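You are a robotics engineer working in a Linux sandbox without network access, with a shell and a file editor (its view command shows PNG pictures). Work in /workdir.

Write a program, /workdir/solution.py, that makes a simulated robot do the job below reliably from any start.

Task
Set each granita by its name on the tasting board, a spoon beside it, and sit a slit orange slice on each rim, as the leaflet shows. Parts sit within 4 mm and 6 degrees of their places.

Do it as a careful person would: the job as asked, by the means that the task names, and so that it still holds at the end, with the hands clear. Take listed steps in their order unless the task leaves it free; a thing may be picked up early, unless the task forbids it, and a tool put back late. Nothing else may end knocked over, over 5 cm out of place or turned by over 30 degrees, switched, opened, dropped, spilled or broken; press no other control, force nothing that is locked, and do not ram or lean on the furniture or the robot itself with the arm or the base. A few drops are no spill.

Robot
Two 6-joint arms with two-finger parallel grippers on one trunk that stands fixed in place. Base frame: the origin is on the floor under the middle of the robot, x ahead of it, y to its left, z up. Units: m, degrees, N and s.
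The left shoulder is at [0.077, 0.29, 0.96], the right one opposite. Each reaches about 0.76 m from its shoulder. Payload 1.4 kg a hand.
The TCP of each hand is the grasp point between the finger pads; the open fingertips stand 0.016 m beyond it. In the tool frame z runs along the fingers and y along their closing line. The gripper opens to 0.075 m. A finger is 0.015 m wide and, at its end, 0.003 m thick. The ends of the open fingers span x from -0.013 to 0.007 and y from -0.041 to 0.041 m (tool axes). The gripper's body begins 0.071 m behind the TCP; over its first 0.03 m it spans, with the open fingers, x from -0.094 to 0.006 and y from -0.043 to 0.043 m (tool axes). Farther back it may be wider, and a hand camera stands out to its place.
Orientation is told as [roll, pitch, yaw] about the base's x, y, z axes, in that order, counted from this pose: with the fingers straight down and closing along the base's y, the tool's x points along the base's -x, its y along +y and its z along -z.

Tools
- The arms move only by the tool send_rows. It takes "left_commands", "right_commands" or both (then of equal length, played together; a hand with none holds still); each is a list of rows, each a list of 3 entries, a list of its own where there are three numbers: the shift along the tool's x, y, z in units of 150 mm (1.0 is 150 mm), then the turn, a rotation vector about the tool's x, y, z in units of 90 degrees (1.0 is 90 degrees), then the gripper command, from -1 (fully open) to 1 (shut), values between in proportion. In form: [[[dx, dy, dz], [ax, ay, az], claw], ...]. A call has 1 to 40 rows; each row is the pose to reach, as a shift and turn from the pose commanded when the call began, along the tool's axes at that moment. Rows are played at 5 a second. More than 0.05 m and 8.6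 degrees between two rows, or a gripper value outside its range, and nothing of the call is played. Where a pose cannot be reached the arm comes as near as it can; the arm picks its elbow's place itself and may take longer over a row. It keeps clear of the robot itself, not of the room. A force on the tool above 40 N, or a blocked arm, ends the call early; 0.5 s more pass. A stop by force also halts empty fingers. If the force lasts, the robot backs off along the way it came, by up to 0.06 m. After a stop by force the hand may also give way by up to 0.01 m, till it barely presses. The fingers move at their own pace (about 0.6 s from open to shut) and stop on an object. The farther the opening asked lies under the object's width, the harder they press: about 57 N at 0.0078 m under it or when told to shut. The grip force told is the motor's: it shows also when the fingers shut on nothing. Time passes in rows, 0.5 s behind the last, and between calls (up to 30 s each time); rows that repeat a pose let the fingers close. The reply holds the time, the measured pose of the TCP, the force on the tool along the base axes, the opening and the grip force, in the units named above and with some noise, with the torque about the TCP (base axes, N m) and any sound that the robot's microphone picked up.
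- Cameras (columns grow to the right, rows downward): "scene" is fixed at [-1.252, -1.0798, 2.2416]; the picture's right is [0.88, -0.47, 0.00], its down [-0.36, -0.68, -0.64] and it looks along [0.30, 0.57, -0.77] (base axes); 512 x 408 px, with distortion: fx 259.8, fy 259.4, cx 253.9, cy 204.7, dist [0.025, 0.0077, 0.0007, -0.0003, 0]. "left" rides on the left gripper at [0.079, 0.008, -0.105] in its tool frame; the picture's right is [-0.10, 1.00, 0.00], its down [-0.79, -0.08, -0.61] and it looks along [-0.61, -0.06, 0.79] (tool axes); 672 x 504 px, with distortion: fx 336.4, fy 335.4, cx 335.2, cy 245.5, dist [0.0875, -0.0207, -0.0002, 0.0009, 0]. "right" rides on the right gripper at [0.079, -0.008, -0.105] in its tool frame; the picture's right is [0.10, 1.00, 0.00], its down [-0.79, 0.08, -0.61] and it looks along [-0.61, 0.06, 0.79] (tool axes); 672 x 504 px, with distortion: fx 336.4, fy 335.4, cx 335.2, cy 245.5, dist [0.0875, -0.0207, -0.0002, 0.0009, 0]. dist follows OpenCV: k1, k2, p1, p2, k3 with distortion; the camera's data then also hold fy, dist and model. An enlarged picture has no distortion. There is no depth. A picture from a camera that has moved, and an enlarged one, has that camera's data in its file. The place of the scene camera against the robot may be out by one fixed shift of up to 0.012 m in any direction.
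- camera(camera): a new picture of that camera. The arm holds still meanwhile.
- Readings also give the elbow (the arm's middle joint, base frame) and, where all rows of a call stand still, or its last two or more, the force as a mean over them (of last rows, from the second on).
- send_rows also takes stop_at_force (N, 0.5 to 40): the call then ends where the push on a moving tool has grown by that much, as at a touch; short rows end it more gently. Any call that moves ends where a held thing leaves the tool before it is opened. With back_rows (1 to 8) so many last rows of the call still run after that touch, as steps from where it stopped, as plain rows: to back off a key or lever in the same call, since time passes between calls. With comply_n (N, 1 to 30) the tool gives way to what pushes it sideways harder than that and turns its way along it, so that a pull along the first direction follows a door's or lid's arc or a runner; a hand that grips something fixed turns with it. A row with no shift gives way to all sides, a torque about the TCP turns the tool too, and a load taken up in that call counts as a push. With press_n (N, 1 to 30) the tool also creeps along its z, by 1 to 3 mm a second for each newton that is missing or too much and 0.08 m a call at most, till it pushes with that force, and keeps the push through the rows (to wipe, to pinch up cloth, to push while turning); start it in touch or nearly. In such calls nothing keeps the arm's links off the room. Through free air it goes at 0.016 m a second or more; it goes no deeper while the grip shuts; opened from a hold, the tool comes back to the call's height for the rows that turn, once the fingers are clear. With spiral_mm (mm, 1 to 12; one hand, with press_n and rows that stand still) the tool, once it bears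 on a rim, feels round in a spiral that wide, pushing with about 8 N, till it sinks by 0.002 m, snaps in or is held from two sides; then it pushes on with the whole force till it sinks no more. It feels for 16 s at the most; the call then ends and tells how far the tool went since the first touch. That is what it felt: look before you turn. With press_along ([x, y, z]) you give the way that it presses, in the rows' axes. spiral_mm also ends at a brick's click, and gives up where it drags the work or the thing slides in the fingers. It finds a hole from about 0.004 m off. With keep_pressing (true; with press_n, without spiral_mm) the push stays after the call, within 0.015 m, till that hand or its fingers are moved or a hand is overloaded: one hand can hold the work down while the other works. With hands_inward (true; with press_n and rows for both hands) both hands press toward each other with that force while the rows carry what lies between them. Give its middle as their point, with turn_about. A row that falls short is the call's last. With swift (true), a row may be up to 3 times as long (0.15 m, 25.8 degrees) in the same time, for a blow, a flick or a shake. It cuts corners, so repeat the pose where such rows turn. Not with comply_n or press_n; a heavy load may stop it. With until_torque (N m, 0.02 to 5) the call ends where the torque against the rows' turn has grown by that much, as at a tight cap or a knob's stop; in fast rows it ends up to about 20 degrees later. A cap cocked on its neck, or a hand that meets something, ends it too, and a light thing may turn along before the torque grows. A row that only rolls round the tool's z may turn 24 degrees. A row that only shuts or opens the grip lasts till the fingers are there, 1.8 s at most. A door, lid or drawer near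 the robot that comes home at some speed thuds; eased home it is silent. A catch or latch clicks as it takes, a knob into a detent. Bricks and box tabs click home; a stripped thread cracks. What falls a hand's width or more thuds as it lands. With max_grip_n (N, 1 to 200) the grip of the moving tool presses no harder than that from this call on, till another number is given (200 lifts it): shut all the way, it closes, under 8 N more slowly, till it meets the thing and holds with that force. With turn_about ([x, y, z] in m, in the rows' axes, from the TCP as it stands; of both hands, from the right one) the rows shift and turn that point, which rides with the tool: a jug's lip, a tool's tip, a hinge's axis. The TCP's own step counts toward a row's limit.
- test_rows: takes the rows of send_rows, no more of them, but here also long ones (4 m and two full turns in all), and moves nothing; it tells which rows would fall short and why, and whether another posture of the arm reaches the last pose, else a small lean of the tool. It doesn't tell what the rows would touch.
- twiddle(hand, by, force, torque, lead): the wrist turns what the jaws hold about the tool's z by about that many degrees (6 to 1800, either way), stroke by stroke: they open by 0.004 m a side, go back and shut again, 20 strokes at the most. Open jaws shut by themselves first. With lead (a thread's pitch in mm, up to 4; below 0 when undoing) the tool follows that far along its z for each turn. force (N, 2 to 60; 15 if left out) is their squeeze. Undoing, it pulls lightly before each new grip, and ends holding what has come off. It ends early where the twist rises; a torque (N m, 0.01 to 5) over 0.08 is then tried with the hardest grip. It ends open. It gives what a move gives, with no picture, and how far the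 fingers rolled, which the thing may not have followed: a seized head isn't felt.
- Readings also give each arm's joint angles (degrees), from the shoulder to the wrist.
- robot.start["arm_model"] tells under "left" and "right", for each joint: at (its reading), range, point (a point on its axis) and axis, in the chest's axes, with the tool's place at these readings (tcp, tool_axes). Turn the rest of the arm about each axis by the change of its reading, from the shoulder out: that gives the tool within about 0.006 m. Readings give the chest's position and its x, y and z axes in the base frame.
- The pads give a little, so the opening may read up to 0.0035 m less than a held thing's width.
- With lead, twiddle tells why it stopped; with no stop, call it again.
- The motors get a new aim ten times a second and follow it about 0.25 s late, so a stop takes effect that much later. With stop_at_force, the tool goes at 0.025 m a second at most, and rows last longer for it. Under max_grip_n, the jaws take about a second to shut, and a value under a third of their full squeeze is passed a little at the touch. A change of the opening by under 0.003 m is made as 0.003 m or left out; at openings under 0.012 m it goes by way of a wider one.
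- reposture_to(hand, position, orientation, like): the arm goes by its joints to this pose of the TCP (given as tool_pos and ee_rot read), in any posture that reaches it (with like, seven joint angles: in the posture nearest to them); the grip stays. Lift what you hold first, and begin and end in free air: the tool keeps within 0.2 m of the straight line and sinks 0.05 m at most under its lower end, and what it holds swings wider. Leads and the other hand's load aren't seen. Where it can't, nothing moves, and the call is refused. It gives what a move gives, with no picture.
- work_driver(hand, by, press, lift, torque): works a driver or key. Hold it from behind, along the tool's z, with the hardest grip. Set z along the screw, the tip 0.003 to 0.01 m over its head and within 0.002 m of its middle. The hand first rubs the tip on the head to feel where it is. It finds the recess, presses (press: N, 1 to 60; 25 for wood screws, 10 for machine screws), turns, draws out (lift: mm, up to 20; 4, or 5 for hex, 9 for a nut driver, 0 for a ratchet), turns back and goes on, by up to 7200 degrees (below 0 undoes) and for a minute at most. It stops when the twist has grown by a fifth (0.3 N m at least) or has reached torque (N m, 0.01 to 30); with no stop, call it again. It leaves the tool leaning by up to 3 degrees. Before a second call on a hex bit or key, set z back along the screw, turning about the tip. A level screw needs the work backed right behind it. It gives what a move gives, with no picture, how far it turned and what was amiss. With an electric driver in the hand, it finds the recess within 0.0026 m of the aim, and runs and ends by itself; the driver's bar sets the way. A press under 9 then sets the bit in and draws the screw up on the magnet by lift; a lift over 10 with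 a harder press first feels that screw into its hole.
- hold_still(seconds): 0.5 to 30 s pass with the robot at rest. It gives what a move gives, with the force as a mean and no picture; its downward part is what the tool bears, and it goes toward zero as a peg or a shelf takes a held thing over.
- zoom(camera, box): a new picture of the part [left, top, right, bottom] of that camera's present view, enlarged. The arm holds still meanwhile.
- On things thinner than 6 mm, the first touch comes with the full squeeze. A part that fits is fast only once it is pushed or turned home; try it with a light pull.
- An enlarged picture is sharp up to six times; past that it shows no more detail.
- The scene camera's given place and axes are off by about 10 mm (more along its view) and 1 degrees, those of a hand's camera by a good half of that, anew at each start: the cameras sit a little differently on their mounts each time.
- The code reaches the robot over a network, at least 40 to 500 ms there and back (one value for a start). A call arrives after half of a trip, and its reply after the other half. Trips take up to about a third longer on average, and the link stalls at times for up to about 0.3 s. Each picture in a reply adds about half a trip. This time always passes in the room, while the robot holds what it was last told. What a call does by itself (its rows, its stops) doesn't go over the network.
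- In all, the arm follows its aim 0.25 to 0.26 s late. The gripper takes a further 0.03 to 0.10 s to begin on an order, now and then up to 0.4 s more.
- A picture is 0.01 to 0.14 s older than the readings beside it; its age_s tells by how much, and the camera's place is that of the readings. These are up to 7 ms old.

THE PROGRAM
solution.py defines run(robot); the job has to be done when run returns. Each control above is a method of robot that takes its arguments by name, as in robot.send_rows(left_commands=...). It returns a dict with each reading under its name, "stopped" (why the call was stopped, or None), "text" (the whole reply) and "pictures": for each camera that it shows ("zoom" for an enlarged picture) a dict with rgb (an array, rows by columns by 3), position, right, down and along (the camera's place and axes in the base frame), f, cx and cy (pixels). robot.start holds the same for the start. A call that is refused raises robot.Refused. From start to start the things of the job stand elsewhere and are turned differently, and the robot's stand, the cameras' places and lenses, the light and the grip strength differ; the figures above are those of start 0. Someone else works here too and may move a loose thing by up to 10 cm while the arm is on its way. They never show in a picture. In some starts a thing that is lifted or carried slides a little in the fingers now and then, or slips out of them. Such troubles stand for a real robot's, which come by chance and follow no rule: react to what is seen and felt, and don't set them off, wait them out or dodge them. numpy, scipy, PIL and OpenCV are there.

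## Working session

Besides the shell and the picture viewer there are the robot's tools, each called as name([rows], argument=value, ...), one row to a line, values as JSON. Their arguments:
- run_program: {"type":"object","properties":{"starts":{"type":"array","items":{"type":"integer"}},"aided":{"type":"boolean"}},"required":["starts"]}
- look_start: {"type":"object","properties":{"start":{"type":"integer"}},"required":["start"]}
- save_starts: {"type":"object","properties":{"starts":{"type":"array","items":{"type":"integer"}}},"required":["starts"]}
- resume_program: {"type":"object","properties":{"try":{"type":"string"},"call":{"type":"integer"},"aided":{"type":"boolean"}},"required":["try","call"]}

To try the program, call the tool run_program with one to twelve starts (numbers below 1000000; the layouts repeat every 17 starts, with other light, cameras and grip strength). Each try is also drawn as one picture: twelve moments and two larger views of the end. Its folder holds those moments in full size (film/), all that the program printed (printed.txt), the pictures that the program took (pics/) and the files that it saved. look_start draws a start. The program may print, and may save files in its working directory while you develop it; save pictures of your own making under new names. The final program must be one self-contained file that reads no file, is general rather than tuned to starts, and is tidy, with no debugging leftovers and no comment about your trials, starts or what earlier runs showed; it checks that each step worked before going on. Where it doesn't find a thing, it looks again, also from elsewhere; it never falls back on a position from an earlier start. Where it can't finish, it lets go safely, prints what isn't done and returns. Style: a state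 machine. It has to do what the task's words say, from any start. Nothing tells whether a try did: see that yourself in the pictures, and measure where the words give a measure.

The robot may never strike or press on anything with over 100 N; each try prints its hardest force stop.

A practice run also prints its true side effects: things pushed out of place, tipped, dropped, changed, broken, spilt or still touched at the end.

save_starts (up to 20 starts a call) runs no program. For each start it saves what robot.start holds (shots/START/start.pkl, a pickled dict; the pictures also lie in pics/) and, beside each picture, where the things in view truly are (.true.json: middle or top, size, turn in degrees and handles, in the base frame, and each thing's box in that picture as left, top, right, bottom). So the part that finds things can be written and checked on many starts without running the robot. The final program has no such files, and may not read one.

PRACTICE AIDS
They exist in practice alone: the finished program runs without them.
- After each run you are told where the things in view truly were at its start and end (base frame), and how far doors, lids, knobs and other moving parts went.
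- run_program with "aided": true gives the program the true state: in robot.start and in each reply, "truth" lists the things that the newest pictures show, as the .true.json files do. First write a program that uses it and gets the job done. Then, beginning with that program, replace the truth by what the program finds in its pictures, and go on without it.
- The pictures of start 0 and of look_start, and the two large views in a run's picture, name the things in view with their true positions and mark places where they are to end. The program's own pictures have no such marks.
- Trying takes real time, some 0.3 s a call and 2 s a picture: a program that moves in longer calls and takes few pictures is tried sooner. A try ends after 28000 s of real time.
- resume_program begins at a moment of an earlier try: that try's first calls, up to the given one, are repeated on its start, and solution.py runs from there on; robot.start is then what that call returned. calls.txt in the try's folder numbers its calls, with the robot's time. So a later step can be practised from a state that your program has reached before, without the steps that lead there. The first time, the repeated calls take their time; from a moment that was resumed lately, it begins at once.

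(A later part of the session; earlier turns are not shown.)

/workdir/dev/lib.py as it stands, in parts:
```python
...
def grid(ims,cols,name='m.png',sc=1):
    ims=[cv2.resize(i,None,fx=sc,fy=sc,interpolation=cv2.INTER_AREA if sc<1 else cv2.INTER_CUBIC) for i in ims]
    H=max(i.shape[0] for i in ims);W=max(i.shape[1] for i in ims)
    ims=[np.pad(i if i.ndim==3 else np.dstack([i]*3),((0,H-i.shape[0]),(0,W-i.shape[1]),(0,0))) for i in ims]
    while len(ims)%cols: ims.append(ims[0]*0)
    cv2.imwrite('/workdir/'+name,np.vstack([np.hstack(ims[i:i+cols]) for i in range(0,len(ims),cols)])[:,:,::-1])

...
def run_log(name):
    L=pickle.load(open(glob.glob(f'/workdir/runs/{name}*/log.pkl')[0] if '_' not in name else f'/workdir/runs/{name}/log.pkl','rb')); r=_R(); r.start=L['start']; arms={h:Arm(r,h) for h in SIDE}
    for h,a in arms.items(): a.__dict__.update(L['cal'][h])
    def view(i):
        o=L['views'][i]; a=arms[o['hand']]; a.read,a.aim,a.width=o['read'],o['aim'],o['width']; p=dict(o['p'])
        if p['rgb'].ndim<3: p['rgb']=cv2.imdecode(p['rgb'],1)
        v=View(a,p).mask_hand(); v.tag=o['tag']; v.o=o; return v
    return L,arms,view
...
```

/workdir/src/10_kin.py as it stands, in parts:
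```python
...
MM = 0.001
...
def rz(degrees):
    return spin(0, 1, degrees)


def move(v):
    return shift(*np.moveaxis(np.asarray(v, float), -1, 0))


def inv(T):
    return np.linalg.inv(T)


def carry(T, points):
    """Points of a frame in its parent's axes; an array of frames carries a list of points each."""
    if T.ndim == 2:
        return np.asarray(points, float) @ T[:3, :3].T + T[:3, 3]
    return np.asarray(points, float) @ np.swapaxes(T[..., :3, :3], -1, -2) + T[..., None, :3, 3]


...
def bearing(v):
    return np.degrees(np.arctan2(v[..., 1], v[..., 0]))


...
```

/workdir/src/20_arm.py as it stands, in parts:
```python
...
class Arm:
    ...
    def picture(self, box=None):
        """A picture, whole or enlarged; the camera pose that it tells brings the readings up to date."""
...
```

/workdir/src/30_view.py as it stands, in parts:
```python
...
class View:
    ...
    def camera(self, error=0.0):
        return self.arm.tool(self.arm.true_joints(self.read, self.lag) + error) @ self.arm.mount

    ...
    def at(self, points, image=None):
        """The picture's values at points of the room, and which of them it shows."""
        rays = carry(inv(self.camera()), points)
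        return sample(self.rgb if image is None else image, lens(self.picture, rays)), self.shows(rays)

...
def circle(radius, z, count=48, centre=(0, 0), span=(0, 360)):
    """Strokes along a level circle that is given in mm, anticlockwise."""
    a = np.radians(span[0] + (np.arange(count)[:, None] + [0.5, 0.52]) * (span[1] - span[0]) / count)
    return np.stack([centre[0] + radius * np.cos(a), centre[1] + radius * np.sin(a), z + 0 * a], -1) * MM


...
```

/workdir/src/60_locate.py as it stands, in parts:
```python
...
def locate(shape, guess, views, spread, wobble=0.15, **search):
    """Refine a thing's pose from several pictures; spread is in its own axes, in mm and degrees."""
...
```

```bash
cd /workdir; cat dev/lib.py dev/log.py dev/e6.py dev/feas.py dev/geo2.py sv.py; cat runs/011_start0/printed.txt | head -80
```

```text
import os;os.environ["OPENBLAS_NUM_THREADS"]="1"
import glob,pickle,json,sys,time
for _f in sorted(glob.glob('/workdir/src/*.py')): exec(compile(open(_f).read(),_f,'exec'))
np.set_printoptions(precision=2,suppress=True,linewidth=170)
STARTS=[1,2,3,5,6,7,9,10,11,12,14,15]
def data(st): return pickle.load(open(f'/workdir/runs/008_start{st}/log.pkl','rb'))
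def grid(ims,cols,name='m.png',sc=1):
    ims=[cv2.resize(i,None,fx=sc,fy=sc,interpolation=cv2.INTER_AREA if sc<1 else cv2.INTER_CUBIC) for i in ims]
    H=max(i.shape[0] for i in ims);W=max(i.shape[1] for i in ims)
    ims=[np.pad(i if i.ndim==3 else np.dstack([i]*3),((0,H-i.shape[0]),(0,W-i.shape[1]),(0,0))) for i in ims]
    while len(ims)%cols: ims.append(ims[0]*0)
    cv2.imwrite('/workdir/'+name,np.vstack([np.hstack(ims[i:i+cols]) for i in range(0,len(ims),cols)])[:,:,::-1])

class _R: pass
def load(st):
    out,truth,log,start=data(st); r=_R(); r.start=start; arms={h:Arm(r,h) for h in SIDE}; V=[]
    for o in out:
        a=arms[o['hand']]; a.read,a.aim,a.width=o['read'],o['aim'],o['width']; v=View(a,o['p']); v.tag=o['tag']; v.hand=a.hand; V.append(v)
    return arms,V,lambda n:[t for t in truth if n in t['name']]
def draw(v,shape,T,col=(0,255,0),im=None):
    im=v.picture['rgb'].copy() if im is None else im
    for k,L in shape(inv(T)[:3,3]):
        r=carry(T,L[:,0])
        for p,ok in zip(lens(v.picture,r),v.shows(r)): cv2.circle(im,tuple((p*16).astype(int).tolist()),14,col if ok else (0,0,255),-1,cv2.LINE_AA,4)
    return im

def loadc(st):
    arms,V,get=load(st); cal,B=pickle.load(open(f'/workdir/dev/c{st}.pkl','rb'))
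    for h,a in arms.items(): a.__dict__.update(cal[h])
    for v in V: v.mask_hand()
    t=get('board')[0]; W=B@inv(move(t['centre'][:2]+[.768])@rz(t['yaw']))
    return arms,V,get,B,W
def run_log(name):
    L=pickle.load(open(glob.glob(f'/workdir/runs/{name}*/log.pkl')[0] if '_' not in name else f'/workdir/runs/{name}/log.pkl','rb')); r=_R(); r.start=L['start']; arms={h:Arm(r,h) for h in SIDE}
    for h,a in arms.items(): a.__dict__.update(L['cal'][h])
    def view(i):
        o=L['views'][i]; a=arms[o['hand']]; a.read,a.aim,a.width=o['read'],o['aim'],o['width']; p=dict(o['p'])
        if p['rgb'].ndim<3: p['rgb']=cv2.imdecode(p['rgb'],1)
        v=View(a,p).mask_hand(); v.tag=o['tag']; v.o=o; return v
    return L,arms,view
def show(view,idx,cols=3,sc=.66):
    ims=[]
    for i in idx:
        v=view(i); im=np.ascontiguousarray(v.picture['rgb'][::-1,::-1]); cv2.putText(im,f'{i} {v.tag}',(5,22),0,.8,(0,255,255),2); ims.append(im)
    grid(ims,cols,sc=sc)
if os.path.exists('/workdir/m.png'): os.remove('/workdir/m.png')


import pickle
np.set_printoptions(precision=2,suppress=True,linewidth=170)
LOG=dict(views=[],moves=[],truth={})
CAL='offset gain droop wind_up base mount'.split()
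_vi=View.__init__
def _vinit(s,arm,p):
    _vi(s,arm,p); s.n=len(LOG['views']); LOG['views'].append(dict(hand=arm.hand,p=p,read=arm.read.copy(),aim=arm.aim.copy(),width=arm.width,tag=LOG.get('tag'),truth=dict(LOG['truth']),call=LOG.get('calls')))
View.__init__=_vinit
_fo=Arm.follow
def _follow(s,path,learn=0.,urge=0.):
    b=s.joints(); r=_fo(s,path,learn,urge); LOG['moves'].append(dict(tag=LOG.get('tag'),hand=s.hand,before=b,goal=np.array(path[-1]),n=len(path),after=s.joints(),aim=s.aim.copy(),read=s.read.copy(),sag=s.sag.copy(),friction=s.friction.copy(),way=s.way.copy(),weight=s.weight,learn=learn,call=LOG.get('calls'))); return r
Arm.follow=_follow
class Spy:
    def __init__(s,r): s.r=r; s.start=r.start; s.Refused=r.Refused; s.note(r.start); LOG['calls']=0
    def note(s,r):
        LOG['last']=r
        for t in r.get('truth') or []:
            for k in [k for k,o in LOG['truth'].items() if o['name']==t['name'] and ('granita' in t['name'] or np.linalg.norm(np.subtract(o['centre'],t['centre']))<.015)]: del LOG['truth'][k]
            LOG['truth'][(t['name'],*t['centre'])]=t
        return r
    def __getattr__(s,n):
        def f(**k): LOG['calls']+=1; return s.note(getattr(s.r,n)(**k))
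        return f
def truth(n): return [t for t in LOG['truth'].values() if n in t['name']]
def tag(t): LOG['tag']=t; print(f"[{LOG['calls']}] {t}")
def dump(c,robot):
    pickle.dump(dict(views=LOG['views'],moves=LOG['moves'],start=robot.start,board=c.board,cal={a.hand:{k:getattr(a,k) for k in CAL} for a in c.arms},extra=LOG.get('extra')),open('log.pkl','wb'))
def run(robot):
    robot=Spy(robot); c=Cell(robot)
    try: work(c,robot)
    finally: dump(c,robot)
def work(c,robot):
    tag('cal'); c.get_bearings(); B=c.board
    print([round(float(v.fit.match),2) for v in c.views if hasattr(v,'fit')])
    at=lambda t,z,dy=0:move(t['centre'][:2]+[z])@rz(t['yaw']+dy)
    W=B@inv(at(truth('tasting board')[0],.768)); print('W',gap(inv(W)@B,B))
    sp=[Thing('spoon',W@at(t,t['centre'][2]-.004,180)) for t in truth('tasting spoon')]
    gl=[Thing('glass',W@at(truth(n)[0],.75)) for n in ['passion','raspberry','mint','coffee']]
    rail=W@at(truth('garnish rail')[0],.75)
    sl=[Thing('slice',rail@shift(x,0,.031)@rz(90)@rx(90)) for x in (-.054,-.018,.018,.054)]
    c.things=sp+gl+sl+[Thing('rail',rail),Thing('rest',W@at(truth('spoon rest')[0],.75))]
    SH=dict(spoon=spoon_edges,glass=lambda e:[('line',circle(37,89.5,64))],slice=slice_outline)
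    pts=lambda t,T:carry(T,np.vstack([l[:,0] for k,l in SH[t.kind](UP)]+[circle(36,0)[:,0]]*(t.kind=='glass')))
    def tr(n,near):
        T=sorted([t for t in LOG['last'].get('truth') or [] if n in t['name']],key=lambda t:np.linalg.norm(t['centre']-near[:3,3]))[:1]
        for t in T: print('   truth',carry(inv(B)@W,t['centre'])/MM,t['yaw']-truth('tasting board')[0]['yaw'],t['tilt'])
    def do(cands,goal,name,force,weight):
        leg,t=min([(best_leg(c.arms,t.kind,t.pose,goal,c.obstacles([t])),t) for t in cands],key=lambda x:x[0].cost); a=leg.arm; k=t.kind
        tag(k+' look'); print(a.hand,leg.cost); vs=[]
        for e,hd in ((60,35),(50,-30)):
            _,q=viewpoint(a,pts(t,t.pose).mean(0),c.obstacles([t]),.24,e,hd+bearing(t.pose[:3,3]-shoulder(a.hand))); c.travel(a,q); vs.append(c.look(a,pts(t,t.pose),25))
        P,f=locate(SH[k],t.pose,vs,dict(spoon=[4,4,1,1,1,3],glass=[4,4,1,.1,.1,.01],slice=[3,1.5,3,5,5,.01])[k]); print(f.x,f.match); t.pose=P
        leg=best_leg([a],k,t.pose,goal,c.obstacles([t])); S=inv(t.pose)@leg.start; up=shift(0,0,HOVER[k]); G=leg.start@leg.grip
        a.jaws(GRIPS[k].opening); tag(k+' hover'); c.travel(a,a.solve(up@G)); print(gap(a.tool(),up@G),a.settle(up@G,(.8,.8,2)))
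        P,f=locate(SH[k],t.pose,[c.look(a,pts(t,t.pose))],[1.5,1.5,1.5,.3,.3,.3]); print(gap(t.pose,P),f.match,f.seen); c.look(a)
        if f.match>.5 and f.seen>.3: G=P@S@leg.grip
        a.settle(up@G,(.8,.8,2)); tag(k+' down'); a.glide(shift(0,0,.004)@G); print(gap(a.tool(),G)); print(a.settle(G,(1,1,1)),gap(a.tool(),G)); c.look(a,pts(t,t.pose))
        tag(k+' grip'); a.grip(force); print(a.width,LOG['last'][a.hand+'_finger_force'],gap(a.tool(),G)); c.look(a,pts(t,t.pose)); tr(name,t.pose)
        H=inv(a.tool())@G@inv(leg.grip); c.things.remove(t); a.weight,a.load_at=weight,H@shift(0,0,.05)
        tag(k+' lift'); a.glide(up@G); print(a.width,gap(a.tool(),up@G),a.solve(up@G)-a.joints(),jacobian(a.hand,a.joints(),a.load_at)[2]*MM*57.3); print(a.settle(up@G,(2,2,2)),a.sag)
        c.look(a,pts(t,a.tool()@H),25); print(carry(inv(B),(a.tool()@H)[:3,3])/MM); tr(name,a.tool()@H)
        E=leg.end@inv(H); tag(k+' carry'); c.travel(a,a.solve(up@E),load=pts(t,H),level=k=='glass'); print(a.width,gap(a.tool(),up@E),a.settle(up@leg.end,(.8,.8,2),point=H))
        v=c.look(a); f=snap(board_edges,lambda x,v:inv(v.camera(x))@B,[v],JITTER*5); print('board',f.x,f.match,gap(a.tool(),a.tool(a.joints()+f.x)))
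        c.look(a,pts(t,a.tool()@H),25); tr(name,a.tool()@H)
        tag(k+' set'); a.glide(shift(0,0,.007)@E); print(a.settle(shift(0,0,.007)@leg.end,(.8,.8,2),point=H)); c.look(a,pts(t,a.tool()@H),25); a.glide(E,learn=0); print(gap(a.tool(),E)); c.look(a,pts(t,a.tool()@H),25); tr(name,a.tool()@H)
        a.weight=0; tag(k+' release'); a.jaws(GRIPS[k].opening,3); print(gap(a.tool(),E)); a.glide(up@E); t.pose=leg.end; c.things.append(t)
        c.look(a,pts(t,t.pose),25); print(carry(inv(B),goal[:3,3])/MM); tr(name,goal); a.glide(shift(0,0,.015)@up@E); c.travel(a,viewpoint(a,goal[:3,3],c.obstacles([t]),.3)[1]); a.jaws(OPEN); c.look(a,pts(t,t.pose),25); tr(name,goal)
    do(sp,B@slot_pose(2),'spoon',25,0)
    do(gl[2:3],B@recess_pose(2),'mint',30,1.)
    do(sl,B@recess_pose(2)@ON_RIM,'slit',4,0)
exec(open('dev/lib.py').read())
NAMES=['passion','raspberry','mint','coffee']
def layout(st):
    r=_R();r.start=pickle.load(open(f'shots/{st}/start.pkl','rb'));arms=[Arm(r,h) for h in SIDE]
    T=data(st)[1] if st in STARTS else list({(t['name'],tuple(t['centre'])):t for f in glob.glob(f'shots/{st}/pics/*.true.json') for t in json.load(open(f))['things']}.values())
    get=lambda n:[t for t in T if n in t['name']]
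    at=lambda t,z,dy=0:move(t['centre'][:2]+[z])@rz(t['yaw']+dy)
    B=at(get('board')[0],.768)
    fixed=[('board',B),('leaflet',B@shift(0,.095,-.018)@rx(-10))]+[('rail',at(t,.75)) for t in get('rail')]+[('rest',at(t,.75)) for t in get('spoon rest')]
    return arms,B,fixed,[at(t,t['centre'][2]-.004,180) for t in get('tasting spoon')],[at(get(n)[0],.75) if get(n) else None for n in NAMES],[fixed[2][1]@shift(x,0,.031)@rz(90)@rx(90) for x in (-.054,-.018,.018,.054)]
def desc(l,kind):
    if not np.isfinite(l.cost): return '  --- '
    T=l.end@l.grip; s='%s%.1f'%(l.arm.hand[0],l.cost)
    if kind=='slice': s+='(L%.0f c%.0f)'%(np.degrees(np.arcsin(abs(T[2,1]))),clearance(l.arm,l.arm.solve(T)[None],.037,things)[0])
    else: s+='(t%.0f)'%np.degrees(np.arccos(-T[2,2]))
    return s+'e%.0f'%l.arm.solve(shift(0,0,HOVER[kind])@np.array([l.start,l.end])@l.grip)[:,2].min()
if __name__=='__main__':
  for st in range(17):
    arms,B,fixed,sp,gl,sl=layout(st);o=[]
    G=[('glass',g) for g in gl if g is not None];S=[('slice',s) for s in sl]
    if 's' in sys.argv[1]:
      for k,s in enumerate(sp): o.append(desc(best_leg(arms,'spoon',s,B@slot_pose(k),fixed+G+S),'spoon'))
    if 'g' in sys.argv[1]:
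      for k,g in enumerate(gl):
        if g is not None: o.append(desc(best_leg(arms,'glass',g,B@recess_pose(k),fixed+S+[t for t in G if t[1] is not g and k in(0,3)]),'glass'))
    if 'o' in sys.argv[1]:
      for k in range(4):
        things=fixed+[('glass',B@recess_pose(j)) for j in range(4)]+[t for t in S if t[1] is not sl[k]]
        o.append(desc(best_leg(arms,'slice',sl[k],B@recess_pose(k)@ON_RIM,things),'slice'))
    print(st,*o)
exec(open('dev/lib.py').read())
def refine(model,g,prior,inst,kind,spread,its=5,reach=5):
    g0=g.copy()
    for it in range(its):
        A=np.diag(1/prior**2);b=-(g-g0)/prior**2;N=len(g);ms=[]
        for s in inst:
            s[1],f=locate(lambda e:[(kind,model(g,e))],s[1],s[0],spread);ms.append(f.match);Js=[];os_=[];ws=[]
            if f.match<.55: continue
            for k,v in enumerate(s[0]):
                T=twist([0,0,0,*f.x[6+2*k:8+2*k],0])@inv(v.camera())@s[1];eye=inv(T)[:3,3];L=model(g,eye);use=v.shows(carry(T,L[:,0]))
                if use.sum()<10: continue
                uv=lens(v.picture,carry(T,L[use]));n=unit(uv[:,1]-uv[:,0])[:,::-1]*[-1,1]
                o,w=edge_peaks(v.across(kind,uv[:,0],n,reach+1),np.full(len(n),reach),3);w=w/(1+o*o/(6 if it<2 else 2))**2;k2=w.argmax(1);o=o[np.arange(len(o)),k2];w=w.max(1)
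                P=[carry(T,model(g+.01*e,eye)[use,0]) for e in np.eye(N)]+[carry(T@twist(.01*e*spread),L[use,0]) for e in np.eye(6)]+[carry(twist(.0015*np.eye(6)[3+j%2]*(j//2==k))@T,L[use,0]) for j in range(2*len(s[0]))]
                Js.append(np.array([np.sum((lens(v.picture,p)-uv[:,0])*n,1)/.01 for p in P]).T);os_.append(o);ws.append(w)
            if not Js: continue
            J,o,w=np.vstack(Js),np.hstack(os_),np.hstack(ws)
            H=J.T@(J*w[:,None]);c=J.T@(w*o);K=np.linalg.inv(H[N:,N:]+np.eye(len(H)-N));c[N+6:]-=f.x[6:]/.15
            A+=H[:N,:N]-H[:N,N:]@K@H[N:,:N];b+=c[:N]-H[:N,N:]@K@c[N:]
        g=g+np.linalg.solve(A,b);print(it,np.percentile(ms,[0,10,50,90]))
    return g
if __name__=='__main__':
    inst=[]
    for st in STARTS:
        arms,V,get,B,W=loadc(st);vs=[v for v in V if v.tag=='spoon rest']
        inst+=[[vs,W@move(t['centre'][:2]+[.764])@rz(t['yaw']+180)] for t in get('tasting spoon') if t['centre'][2]==.768 and t['tilt']<3][:2]
    for s in inst: s[1],f=locate(spoon_edges,s[1],s[0],[4,4,.1,.1,.1,2])
    def model(g,e):
        S=SPOON.copy();S[:,2]=g[:17];S[1:-1,1]=g[18:33];S[[0,-1],0]=g[[17,33]];t=((np.arange(3)[:,None]+[.5,.52])/3)[None,...,None]
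        L=(S[:-1,None,None]*(1-t)+S[1:,None,None]*t).reshape(-1,2,3)*MM;model.S=S;return np.vstack([L,L*[1,-1,1]])
    g=refine(model,np.r_[SPOON[:,2],-59,SPOON[1:-1,1],59],np.r_[np.full(17,3.),.2,np.full(15,2),.2],inst,'edge',np.array([2,2,.5,1,.3,1]))
    model(g,0);print([tuple(map(float,r)) for r in model.S.round(1)])
exec(open('/workdir/dev/lib.py').read())
L,arms,view=run_log(sys.argv[1])
if len(sys.argv)==2: print([(i,o['tag']) for i,o in enumerate(L['views']) if o['tag']!='cal'])
else: show(view,list(map(int,sys.argv[4:])),int(sys.argv[2]),float(sys.argv[3]))
[0] cal
[0.87, 0.88, 0.91, 0.92, 0.87, 0.88, 0.9, 0.89, 0.88, 0.9, 0.88, 0.9, 0.89, 0.89, 0.89, 0.9]
W [-3.74  2.19  0.    0.    0.    0.36]
[54] spoon look
right 1.8903432032207592
[-1.55  1.4   1.16  0.34 -1.05 -0.46 -0.04 -0.01 -0.06  0.02] 0.8381007157020206
[60] spoon hover
[ 3.1   0.05  2.69  0.11 -0.63 -0.13] 0.9530958997232275
[-1.19  0.28  0.15  0.03  0.01 -0.01] 0.8504824536415792 0.9519230769230769
[69] spoon down
[ 0.71  0.36 -2.09  0.18  0.01 -0.14]
0.8688918858490435 [ 0.8   0.24  0.87  0.16 -0.07  0.05]
[74] spoon grip
0.004 24.8 [0.15 0.18 0.49 0.14 0.13 0.01]
   truth [ 105. -173.    0.] 264.0 2
[77] spoon lift
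0.004 [ 0.54  0.8  -0.1   0.14 -0.02  0.07] [ 0.03  0.11 -0.12 -0.03  0.13 -0.04] [ 0.   -0.39 -0.28 -0.1  -0.02 -0.  ]
0.4005020149552424 [-0.01 -0.4  -0.26 -0.28  0.1  -0.  ]
[ 104.1  -176.16   17.68]
   truth [ 105. -174.   20.] 264.0 2
[79] spoon carry
0.004 [-0.69 -1.59 -2.12 -0.25  0.41 -0.36] 0.9552396240779942
board [ 0.06  0.03 -0.13  0.04  0.02  0.03] 0.8312932675474318 [ 0.34  0.71  0.37  0.01 -0.06  0.09]
   truth [88.  1. 20.] -89.0 1
[84] spoon set
0.9366048402970062
[ 0.11  0.81 -1.93 -0.01  0.06  0.17]
   truth [90.  1.  1.] -90.0 1
[88] spoon release
[-0.53  1.02 -1.95 -0.02  0.2   0.15]
[90.  0. -4.]
   truth [90.  1.  0.] -90.0 2
   truth [90.  1.  0.] -90.0 2
[95] glass look
right 0.4349111588229354
[ 3.04  0.11 -2.38  0.02 -0.02 -0.    0.16  0.16 -0.02  0.04] 0.7738322909495465
[102] glass hover
[-0.11  1.38 -0.7  -0.03  0.16  0.12] 0.6286198163185652
[-1.49  0.51 -0.37 -0.09 -0.43  0.  ] 0.6689885997566685 1.0
[111] glass down
[ 0.36 -0.44 -4.96 -0.06 -0.02 -0.14]
0.6735678003598755 [ 0.67  0.1  -0.24  0.09  0.12  0.06]
[114] glass grip
0.0034 29.9 [-0.12 -0.18 -0.59  0.26  0.35  0.02]
   truth [342.  87.  36.] -60.0 0
[117] glass lift
0.0036 [ 4.83 -0.99  8.25 -0.78 -1.42  0.17] [ 0.09 -0.23 -0.56 -0.68 -0.25  0.43] [ 0.   -0.65 -0.41 -0.16 -0.01  0.03]
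0.7662123838412249 [ 0.05 -0.76  0.27 -0.79  0.08  0.19]
[344.57  81.09   4.17]
   truth [339.  85.  59.] -60.0 2
[120] glass carry
0.0036 [  8.58 -10.12  10.19   0.03  -1.55  -1.24] 0.8770261533143087
board [0.11 0.09 0.05 0.06 0.09 0.04] 0.7880270748774847 [-0.91  1.15 -1.49 -0.05  0.21  0.2 ]
   truth [31. 19. 74.] -66.0 3
[126] glass set
0.38617402093320524
[-1.   -1.39 -2.49 -0.28  0.61 -0.2 ]
   truth [30. 21. 53.] -66.0 2
[136] glass release
[-1.89 -1.81 -3.61 -0.03  1.02 -0.13]
[34. 18. -4.]
   truth [31. 19. 52.] -65.0 7
   truth [31. 19. 52.] -65.0 7
[143] slice look
right 1.1742900883937193
[ 0.29  0.23 -2.53  4.07 -1.02 -0.    0.02  0.06 -0.09 -0.02] 0.5638082021368623
[149] slice hover
[ 1.24  0.01  3.47  0.23 -0.31  0.36] 0.9448964353579448
[-0.36 -0.07 -1.38  0.01 -0.    0.  ] 0.39421312968508954 0.9583333333333334
[158] slice down
[ 2.64 -2.13 -0.36  0.27 -0.63 -0.49]
0.7078732049820013 [-0.71 -0.26 -0.23 -0.15  0.32  0.45]
[162] slice grip
0.026 6.7 [-0.82 -0.43 -0.34 -0.19  0.34  0.37]
   truth [-142. -170.   14.] -39.0 89
[165] slice lift
0.0256 [ 4.42  1.37  4.75  0.42 -0.79 -0.37] [-0.11 -0.05 -0.64 -0.17 -0.33  0.12] [ 0.   -0.46 -0.28 -0.18 -0.02  0.05]
0.9436339610882083 [-0.03 -0.25 -0.19 -0.02  0.22  0.09]
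[-145.48 -168.17   42.84]
   truth [-141. -169.   44.] -25.0 89
```

View /workdir/start0/pics/000_scene.png

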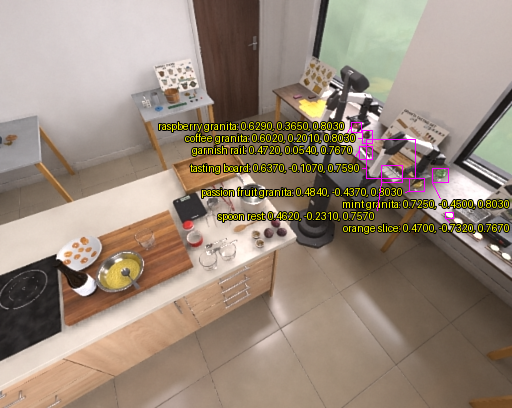

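```bash
cd /workdir; tail -n +81 runs/011_start0/printed.txt; python3 sv.py 011; python3 sv.py 011 3 0.75 39 40 41 42 43 44 45 46 47 48 49 50
```

```text
[168] slice carry
0.0256 [-2.11 -3.94  1.65 -0.31 -0.47 -1.49] 0.7681131729083378
board [-0.04 -0.03 -0.06 -0.05  0.06  0.25] 0.7143362914903969 [ 0.53 -0.26  0.89 -0.1  -0.01  0.1 ]
   truth [ -2.  14. 111.] -90.0 85
[172] slice set
0.7914735849462972
[-0.64 -0.43 -3.86 -0.01  0.67  0.42]
   truth [-2. 15. 88.] 264.0 86
[178] slice release
[-1.2  -0.3  -3.78 -0.13  0.75  0.39]
[-3. 18. 83.]
   truth [ 1.  9. 93.] 125.0 118
   truth [ 1.  7. 92.] 118.0 128
[(24, 'spoon look'), (25, 'spoon look'), (26, 'spoon hover'), (27, 'spoon hover'), (28, 'spoon down'), (29, 'spoon grip'), (30, 'spoon lift'), (31, 'spoon carry'), (32, 'spoon carry'), (33, 'spoon set'), (34, 'spoon set'), (35, 'spoon release'), (36, 'spoon release'), (37, 'glass look'), (38, 'glass look'), (39, 'glass hover'), (40, 'glass hover'), (41, 'glass down'), (42, 'glass grip'), (43, 'glass lift'), (44, 'glass carry'), (45, 'glass carry'), (46, 'glass set'), (47, 'glass set'), (48, 'glass release'), (49, 'glass release'), (50, 'slice look'), (51, 'slice look'), (52, 'slice hover'), (53, 'slice hover'), (54, 'slice down'), (55, 'slice grip'), (56, 'slice lift'), (57, 'slice carry'), (58, 'slice carry'), (59, 'slice set'), (60, 'slice set'), (61, 'slice release'), (62, 'slice release')]
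```

View /workdir/m.png

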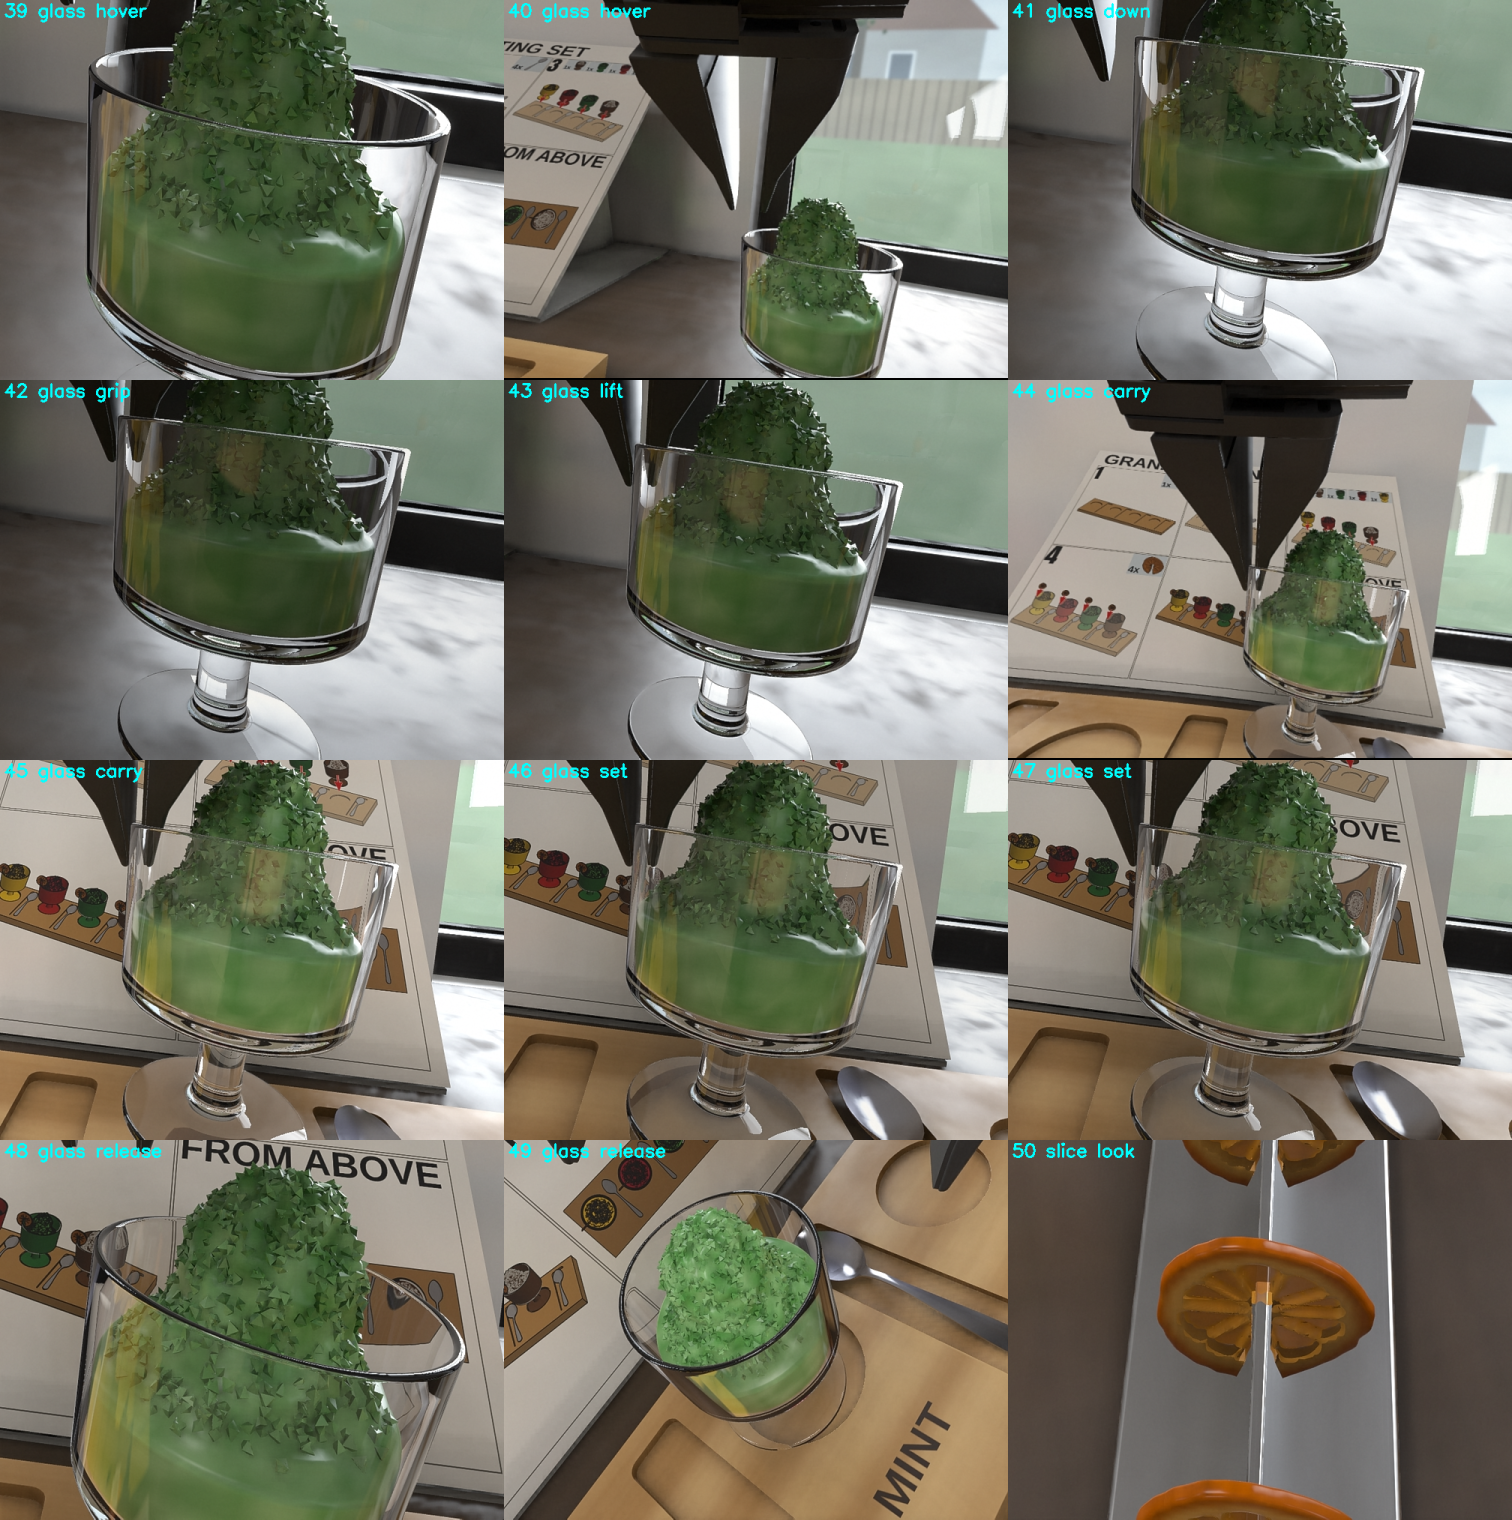

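```bash
cd /workdir; cat > t.py <<'E'
exec(open('dev/lib.py').read())
L,arms,view=run_log('011')
B=L['board']
vs=[view(i) for i in (37,38,39,40,41)]
t=[t for t in vs[0].o['truth'].values() if 'mint' in t['name']][0]; print(t)
tb=[t for t in vs[0].o['truth'].values() if 'tasting board' in t['name']][0]
W=B@inv(move(tb['centre'][:2]+[.768])@rz(tb['yaw']))
P=W@move(t['centre'][:2]+[.75])
P,f=locate(lambda e:[('line',circle(37,89.5,64))],P,vs[:4],[4,4,2,.1,.1,.01]);print(f.x,f.match)
ims=[]
for v in (vs[4],vs[2]):
    eye=carry(inv(P),v.camera()[:3,3]); a=bearing(eye); print(eye)
    xs,zs=np.meshgrid(np.arange(-45,45,.125),np.arange(110,-20,-.125))
    pts=carry(P@rz(a+90),np.dstack([xs,0*xs,zs])*MM)
    im,_=v.at(pts,v.picture['rgb']); im=im.copy()
    for x in range(-40,41,10):
        for z in range(-10,111,10): cv2.circle(im,((x+45)*8,(110-z)*8),2,(255,0,0),-1)
    ims.append(im)
grid(ims,2)
E
python3 t.py
```

```text
{'name': 'mint granita', 'centre': [0.725, -0.45, 0.803], 'size': [0.076, 0.076, 0.107], 'yaw': -148.0, 'tilt': 0, 'foot_top_z': [0.75, 0.857]}
[-2.38 -1.58 -2.71 -0.06 -0.05 -0.    0.18  0.12 -0.08  0.1  -0.01  0.06 -0.09  0.03] 0.6556868028564468
[-0.13  0.02  0.09]
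[-0.13  0.02  0.12]
```

View /workdir/m.png

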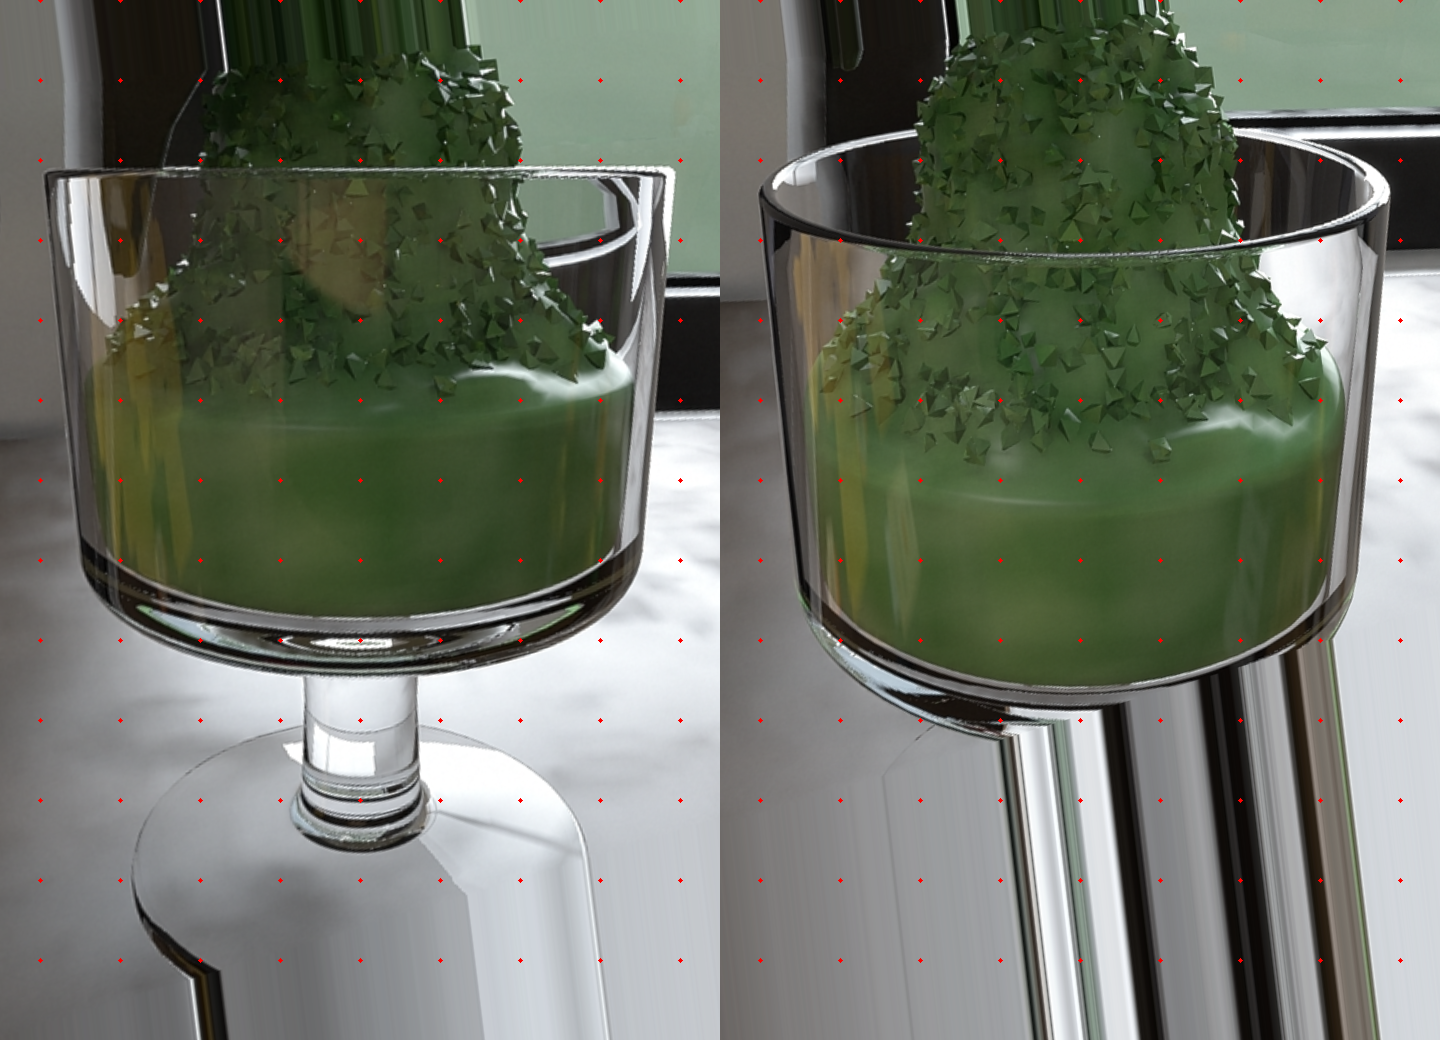

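```bash
cd /workdir; python3 sv.py 011 3 0.75 51 52 53 54 55 56 57 58 59 60 61 62
```

```text
(no output)
```

View /workdir/m.png

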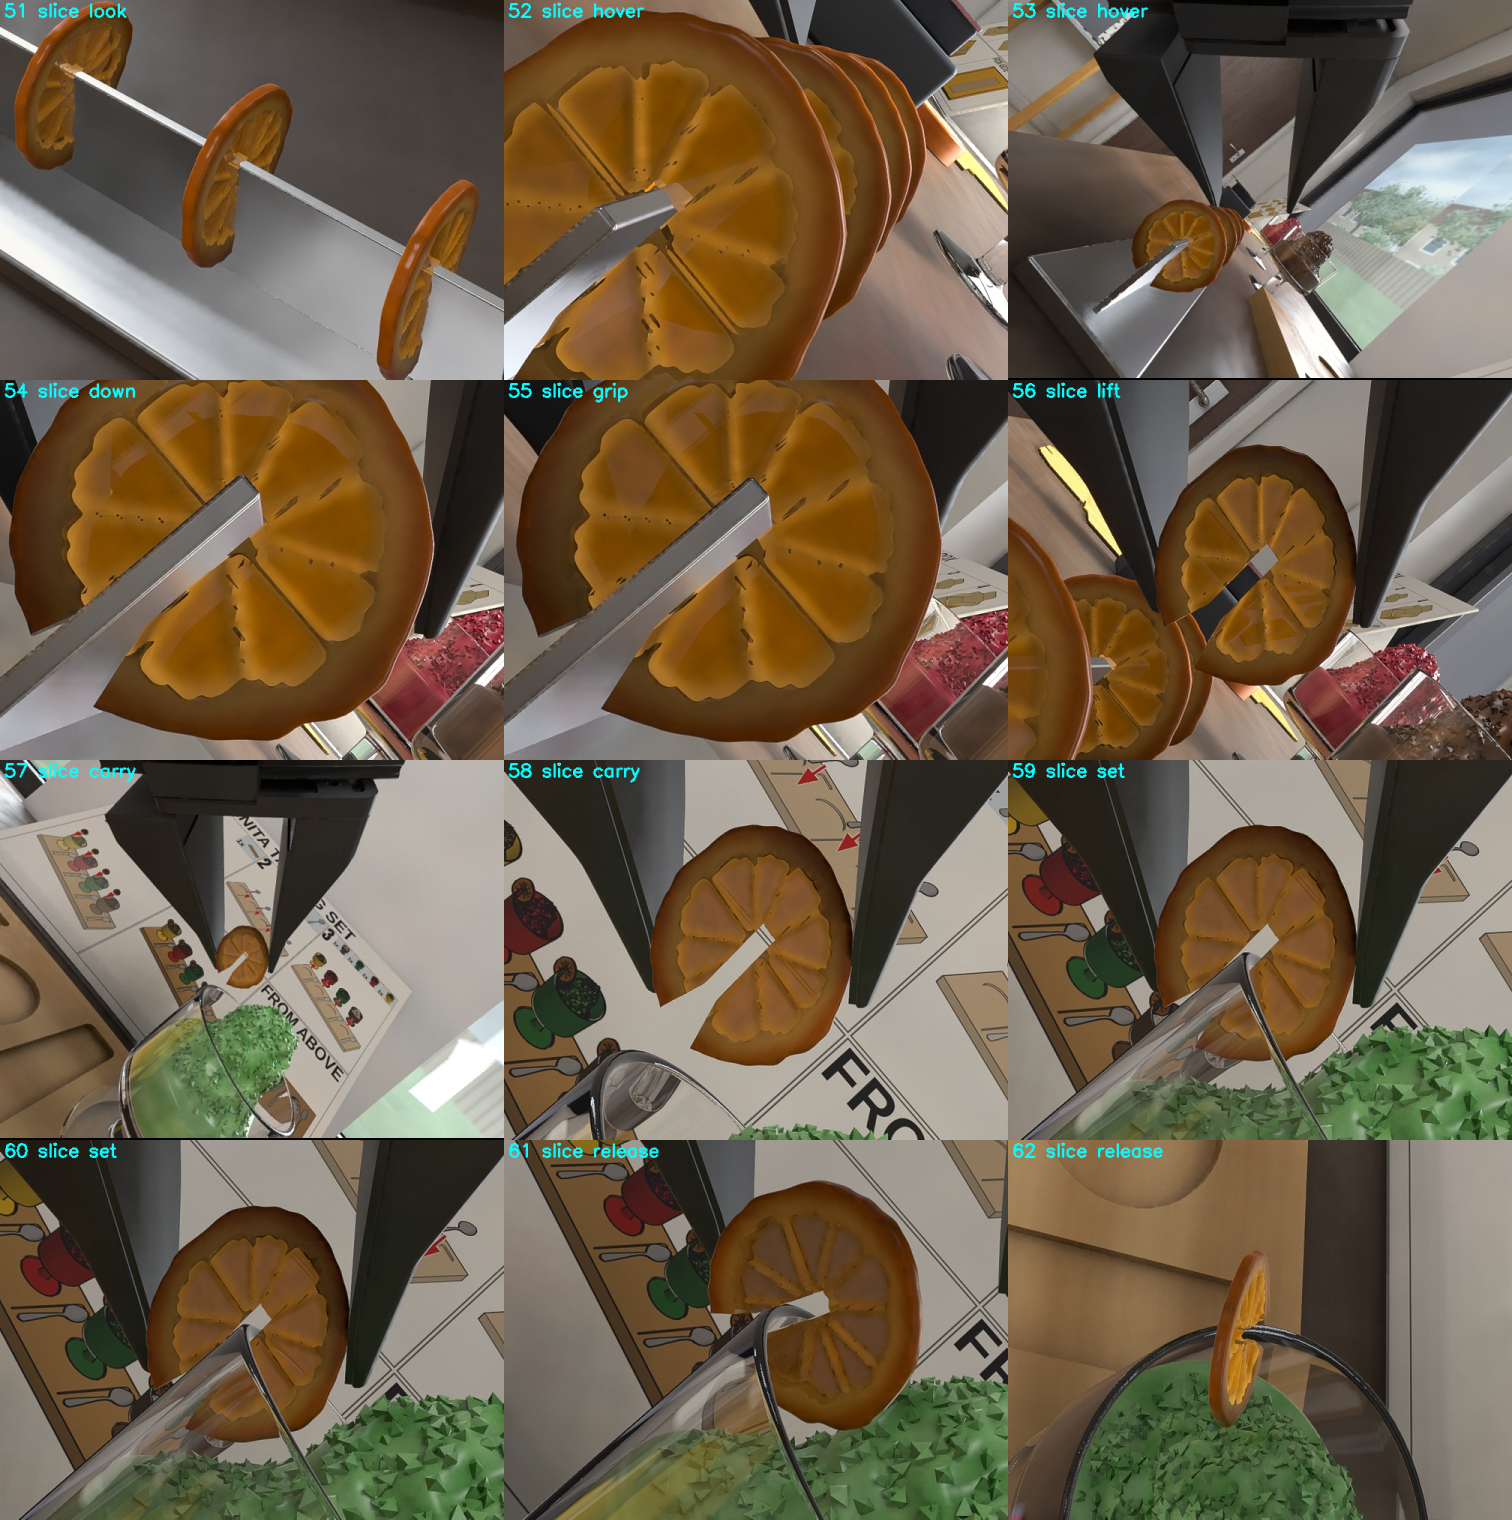

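```bash
cd /workdir; cat > t.py <<'E'
exec(open('dev/lib.py').read())
L,arms,view=run_log('011')
seen=set()
for i in range(50,63):
    for k,t in L['views'][i]['truth'].items():
        s=str(t)
        if ('slit' in t['name'] or 'rail' in t['name']) and s not in seen: seen.add(s); print(i,t)
ims=[]
for i in (56,58,60,61,62,50):
    v=view(i); ims.append(v.picture['rgb'][::-1,::-1]); print(i,v.picture['f'],v.picture['cx'],v.picture['cy'],v.width, np.degrees(np.arccos(-v.camera()[2,2])))
grid(ims,3)
E
python3 t.py; tail -5 runs/011_start0/calls.txt; ls runs/011_start0 runs/011_start0/film
```

```text
50 {'name': 'slit orange slice', 'centre': [0.486, 0.105, 0.781], 'size': [0.032, 0.032, 0.003], 'yaw': 74.0, 'tilt': 90, 'foot_top_z': [0.765, 0.797]}
50 {'name': 'slit orange slice', 'centre': [0.477, 0.07, 0.781], 'size': [0.032, 0.032, 0.003], 'yaw': 74.0, 'tilt': 90, 'foot_top_z': [0.765, 0.797]}
50 {'name': 'slit orange slice', 'centre': [0.467, 0.036, 0.781], 'size': [0.032, 0.032, 0.003], 'yaw': 74.0, 'tilt': 90, 'foot_top_z': [0.765, 0.797]}
50 {'name': 'slit orange slice', 'centre': [0.457, 0.001, 0.781], 'size': [0.032, 0.032, 0.003], 'yaw': 74.0, 'tilt': 90, 'foot_top_z': [0.765, 0.797]}
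50 {'name': 'garnish rail', 'centre': [0.472, 0.054, 0.767], 'size': [0.15, 0.044, 0.034], 'yaw': -106.0, 'tilt': 0, 'foot_top_z': [0.75, 0.784]}
52 {'name': 'slit orange slice', 'centre': [0.486, 0.105, 0.781], 'size': [0.032, 0.032, 0.003], 'yaw': -16.0, 'tilt': 90, 'foot_top_z': [0.765, 0.797]}
52 {'name': 'slit orange slice', 'centre': [0.477, 0.07, 0.781], 'size': [0.032, 0.032, 0.003], 'yaw': -16.0, 'tilt': 90, 'foot_top_z': [0.765, 0.797]}
52 {'name': 'slit orange slice', 'centre': [0.467, 0.035, 0.781], 'size': [0.032, 0.032, 0.003], 'yaw': 164.0, 'tilt': 90, 'foot_top_z': [0.765, 0.797]}
52 {'name': 'slit orange slice', 'centre': [0.457, 0.001, 0.781], 'size': [0.032, 0.032, 0.003], 'yaw': -16.0, 'tilt': 90, 'foot_top_z': [0.765, 0.797]}
54 {'name': 'slit orange slice', 'centre': [0.487, 0.105, 0.781], 'size': [0.032, 0.032, 0.003], 'yaw': -16.0, 'tilt': 90, 'foot_top_z': [0.765, 0.797]}
54 {'name': 'slit orange slice', 'centre': [0.468, 0.036, 0.781], 'size': [0.032, 0.032, 0.003], 'yaw': 164.0, 'tilt': 90, 'foot_top_z': [0.765, 0.797]}
54 {'name': 'slit orange slice', 'centre': [0.458, 0.001, 0.781], 'size': [0.032, 0.032, 0.003], 'yaw': -16.0, 'tilt': 90, 'foot_top_z': [0.765, 0.797]}
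54 {'name': 'garnish rail', 'centre': [0.473, 0.054, 0.767], 'size': [0.15, 0.044, 0.034], 'yaw': -106.0, 'tilt': 0, 'foot_top_z': [0.75, 0.784]}
55 {'name': 'slit orange slice', 'centre': [0.487, 0.105, 0.781], 'size': [0.032, 0.032, 0.003], 'yaw': -15.0, 'tilt': 90, 'foot_top_z': [0.765, 0.797]}
55 {'name': 'slit orange slice', 'centre': [0.477, 0.07, 0.781], 'size': [0.032, 0.032, 0.003], 'yaw': -15.0, 'tilt': 90, 'foot_top_z': [0.765, 0.797]}
55 {'name': 'slit orange slice', 'centre': [0.467, 0.035, 0.782], 'size': [0.032, 0.032, 0.003], 'yaw': -129.0, 'tilt': 89, 'foot_top_z': [0.766, 0.798]}
55 {'name': 'slit orange slice', 'centre': [0.458, 0.001, 0.781], 'size': [0.032, 0.032, 0.003], 'yaw': -15.0, 'tilt': 90, 'foot_top_z': [0.765, 0.797]}
55 {'name': 'garnish rail', 'centre': [0.473, 0.054, 0.767], 'size': [0.15, 0.044, 0.034], 'yaw': -105.0, 'tilt': 0, 'foot_top_z': [0.75, 0.784]}
56 {'name': 'slit orange slice', 'centre': [0.481, 0.099, 0.781], 'size': [0.032, 0.032, 0.003], 'yaw': 162.0, 'tilt': 90, 'foot_top_z': [0.765, 0.797]}
56 {'name': 'slit orange slice', 'centre': [0.47, 0.065, 0.781], 'size': [0.032, 0.032, 0.003], 'yaw': 162.0, 'tilt': 90, 'foot_top_z': [0.765, 0.797]}
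56 {'name': 'slit orange slice', 'centre': [0.468, 0.034, 0.812], 'size': [0.032, 0.032, 0.003], 'yaw': -115.0, 'tilt': 89, 'foot_top_z': [0.796, 0.828]}
56 {'name': 'slit orange slice', 'centre': [0.448, -0.004, 0.781], 'size': [0.032, 0.032, 0.003], 'yaw': -16.0, 'tilt': 90, 'foot_top_z': [0.765, 0.797]}
56 {'name': 'garnish rail', 'centre': [0.465, 0.049, 0.767], 'size': [0.15, 0.044, 0.034], 'yaw': -108.0, 'tilt': 0, 'foot_top_z': [0.75, 0.784]}
57 {'name': 'slit orange slice', 'centre': [0.651, -0.105, 0.879], 'size': [0.032, 0.032, 0.003], 'yaw': -180.0, 'tilt': 85, 'foot_top_z': [0.863, 0.895]}
59 {'name': 'slit orange slice', 'centre': [0.652, -0.106, 0.858], 'size': [0.032, 0.032, 0.003], 'yaw': 178.0, 'tilt': 86, 'foot_top_z': [0.842, 0.874]}
60 {'name': 'slit orange slice', 'centre': [0.652, -0.105, 0.856], 'size': [0.032, 0.032, 0.003], 'yaw': 174.0, 'tilt': 86, 'foot_top_z': [0.84, 0.872]}
61 {'name': 'slit orange slice', 'centre': [0.646, -0.108, 0.861], 'size': [0.032, 0.032, 0.003], 'yaw': 35.0, 'tilt': 118, 'foot_top_z': [0.842, 0.88]}
62 {'name': 'slit orange slice', 'centre': [0.644, -0.108, 0.86], 'size': [0.032, 0.032, 0.003], 'yaw': 28.0, 'tilt': 128, 'foot_top_z': [0.842, 0.878]}
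56 1279.3 290.2 275.3 0.0256 93.80249326195731
58 1279.3 290.2 275.3 0.0256 89.3205546039138
60 1279.3 290.2 275.3 0.0256 90.43152507037523
61 1284.7 144.0 400.4 0.0367 89.37577508878934
62 1854.2 405.2 966.7 0.0747 43.323267578025835
50 2034.2 433.0 1007.4 0.075 53.654613032797805
181 317.5 s zoom
182 319.9 s send_rows
183 323.7 s send_rows
184 324.8 s send_rows
185 325.0 s zoom
runs/011_start0:
calls.txt
film
film.png
log.pkl
pics
printed.txt
solution.py

runs/011_start0/film:
00_0s.png
01_20s.png
02_50s.png
03_69s.png
04_89s.png
05_108s.png
06_139s.png
07_166s.png
08_199s.png
09_233s.png
10_291s.png
11_325s.png
```

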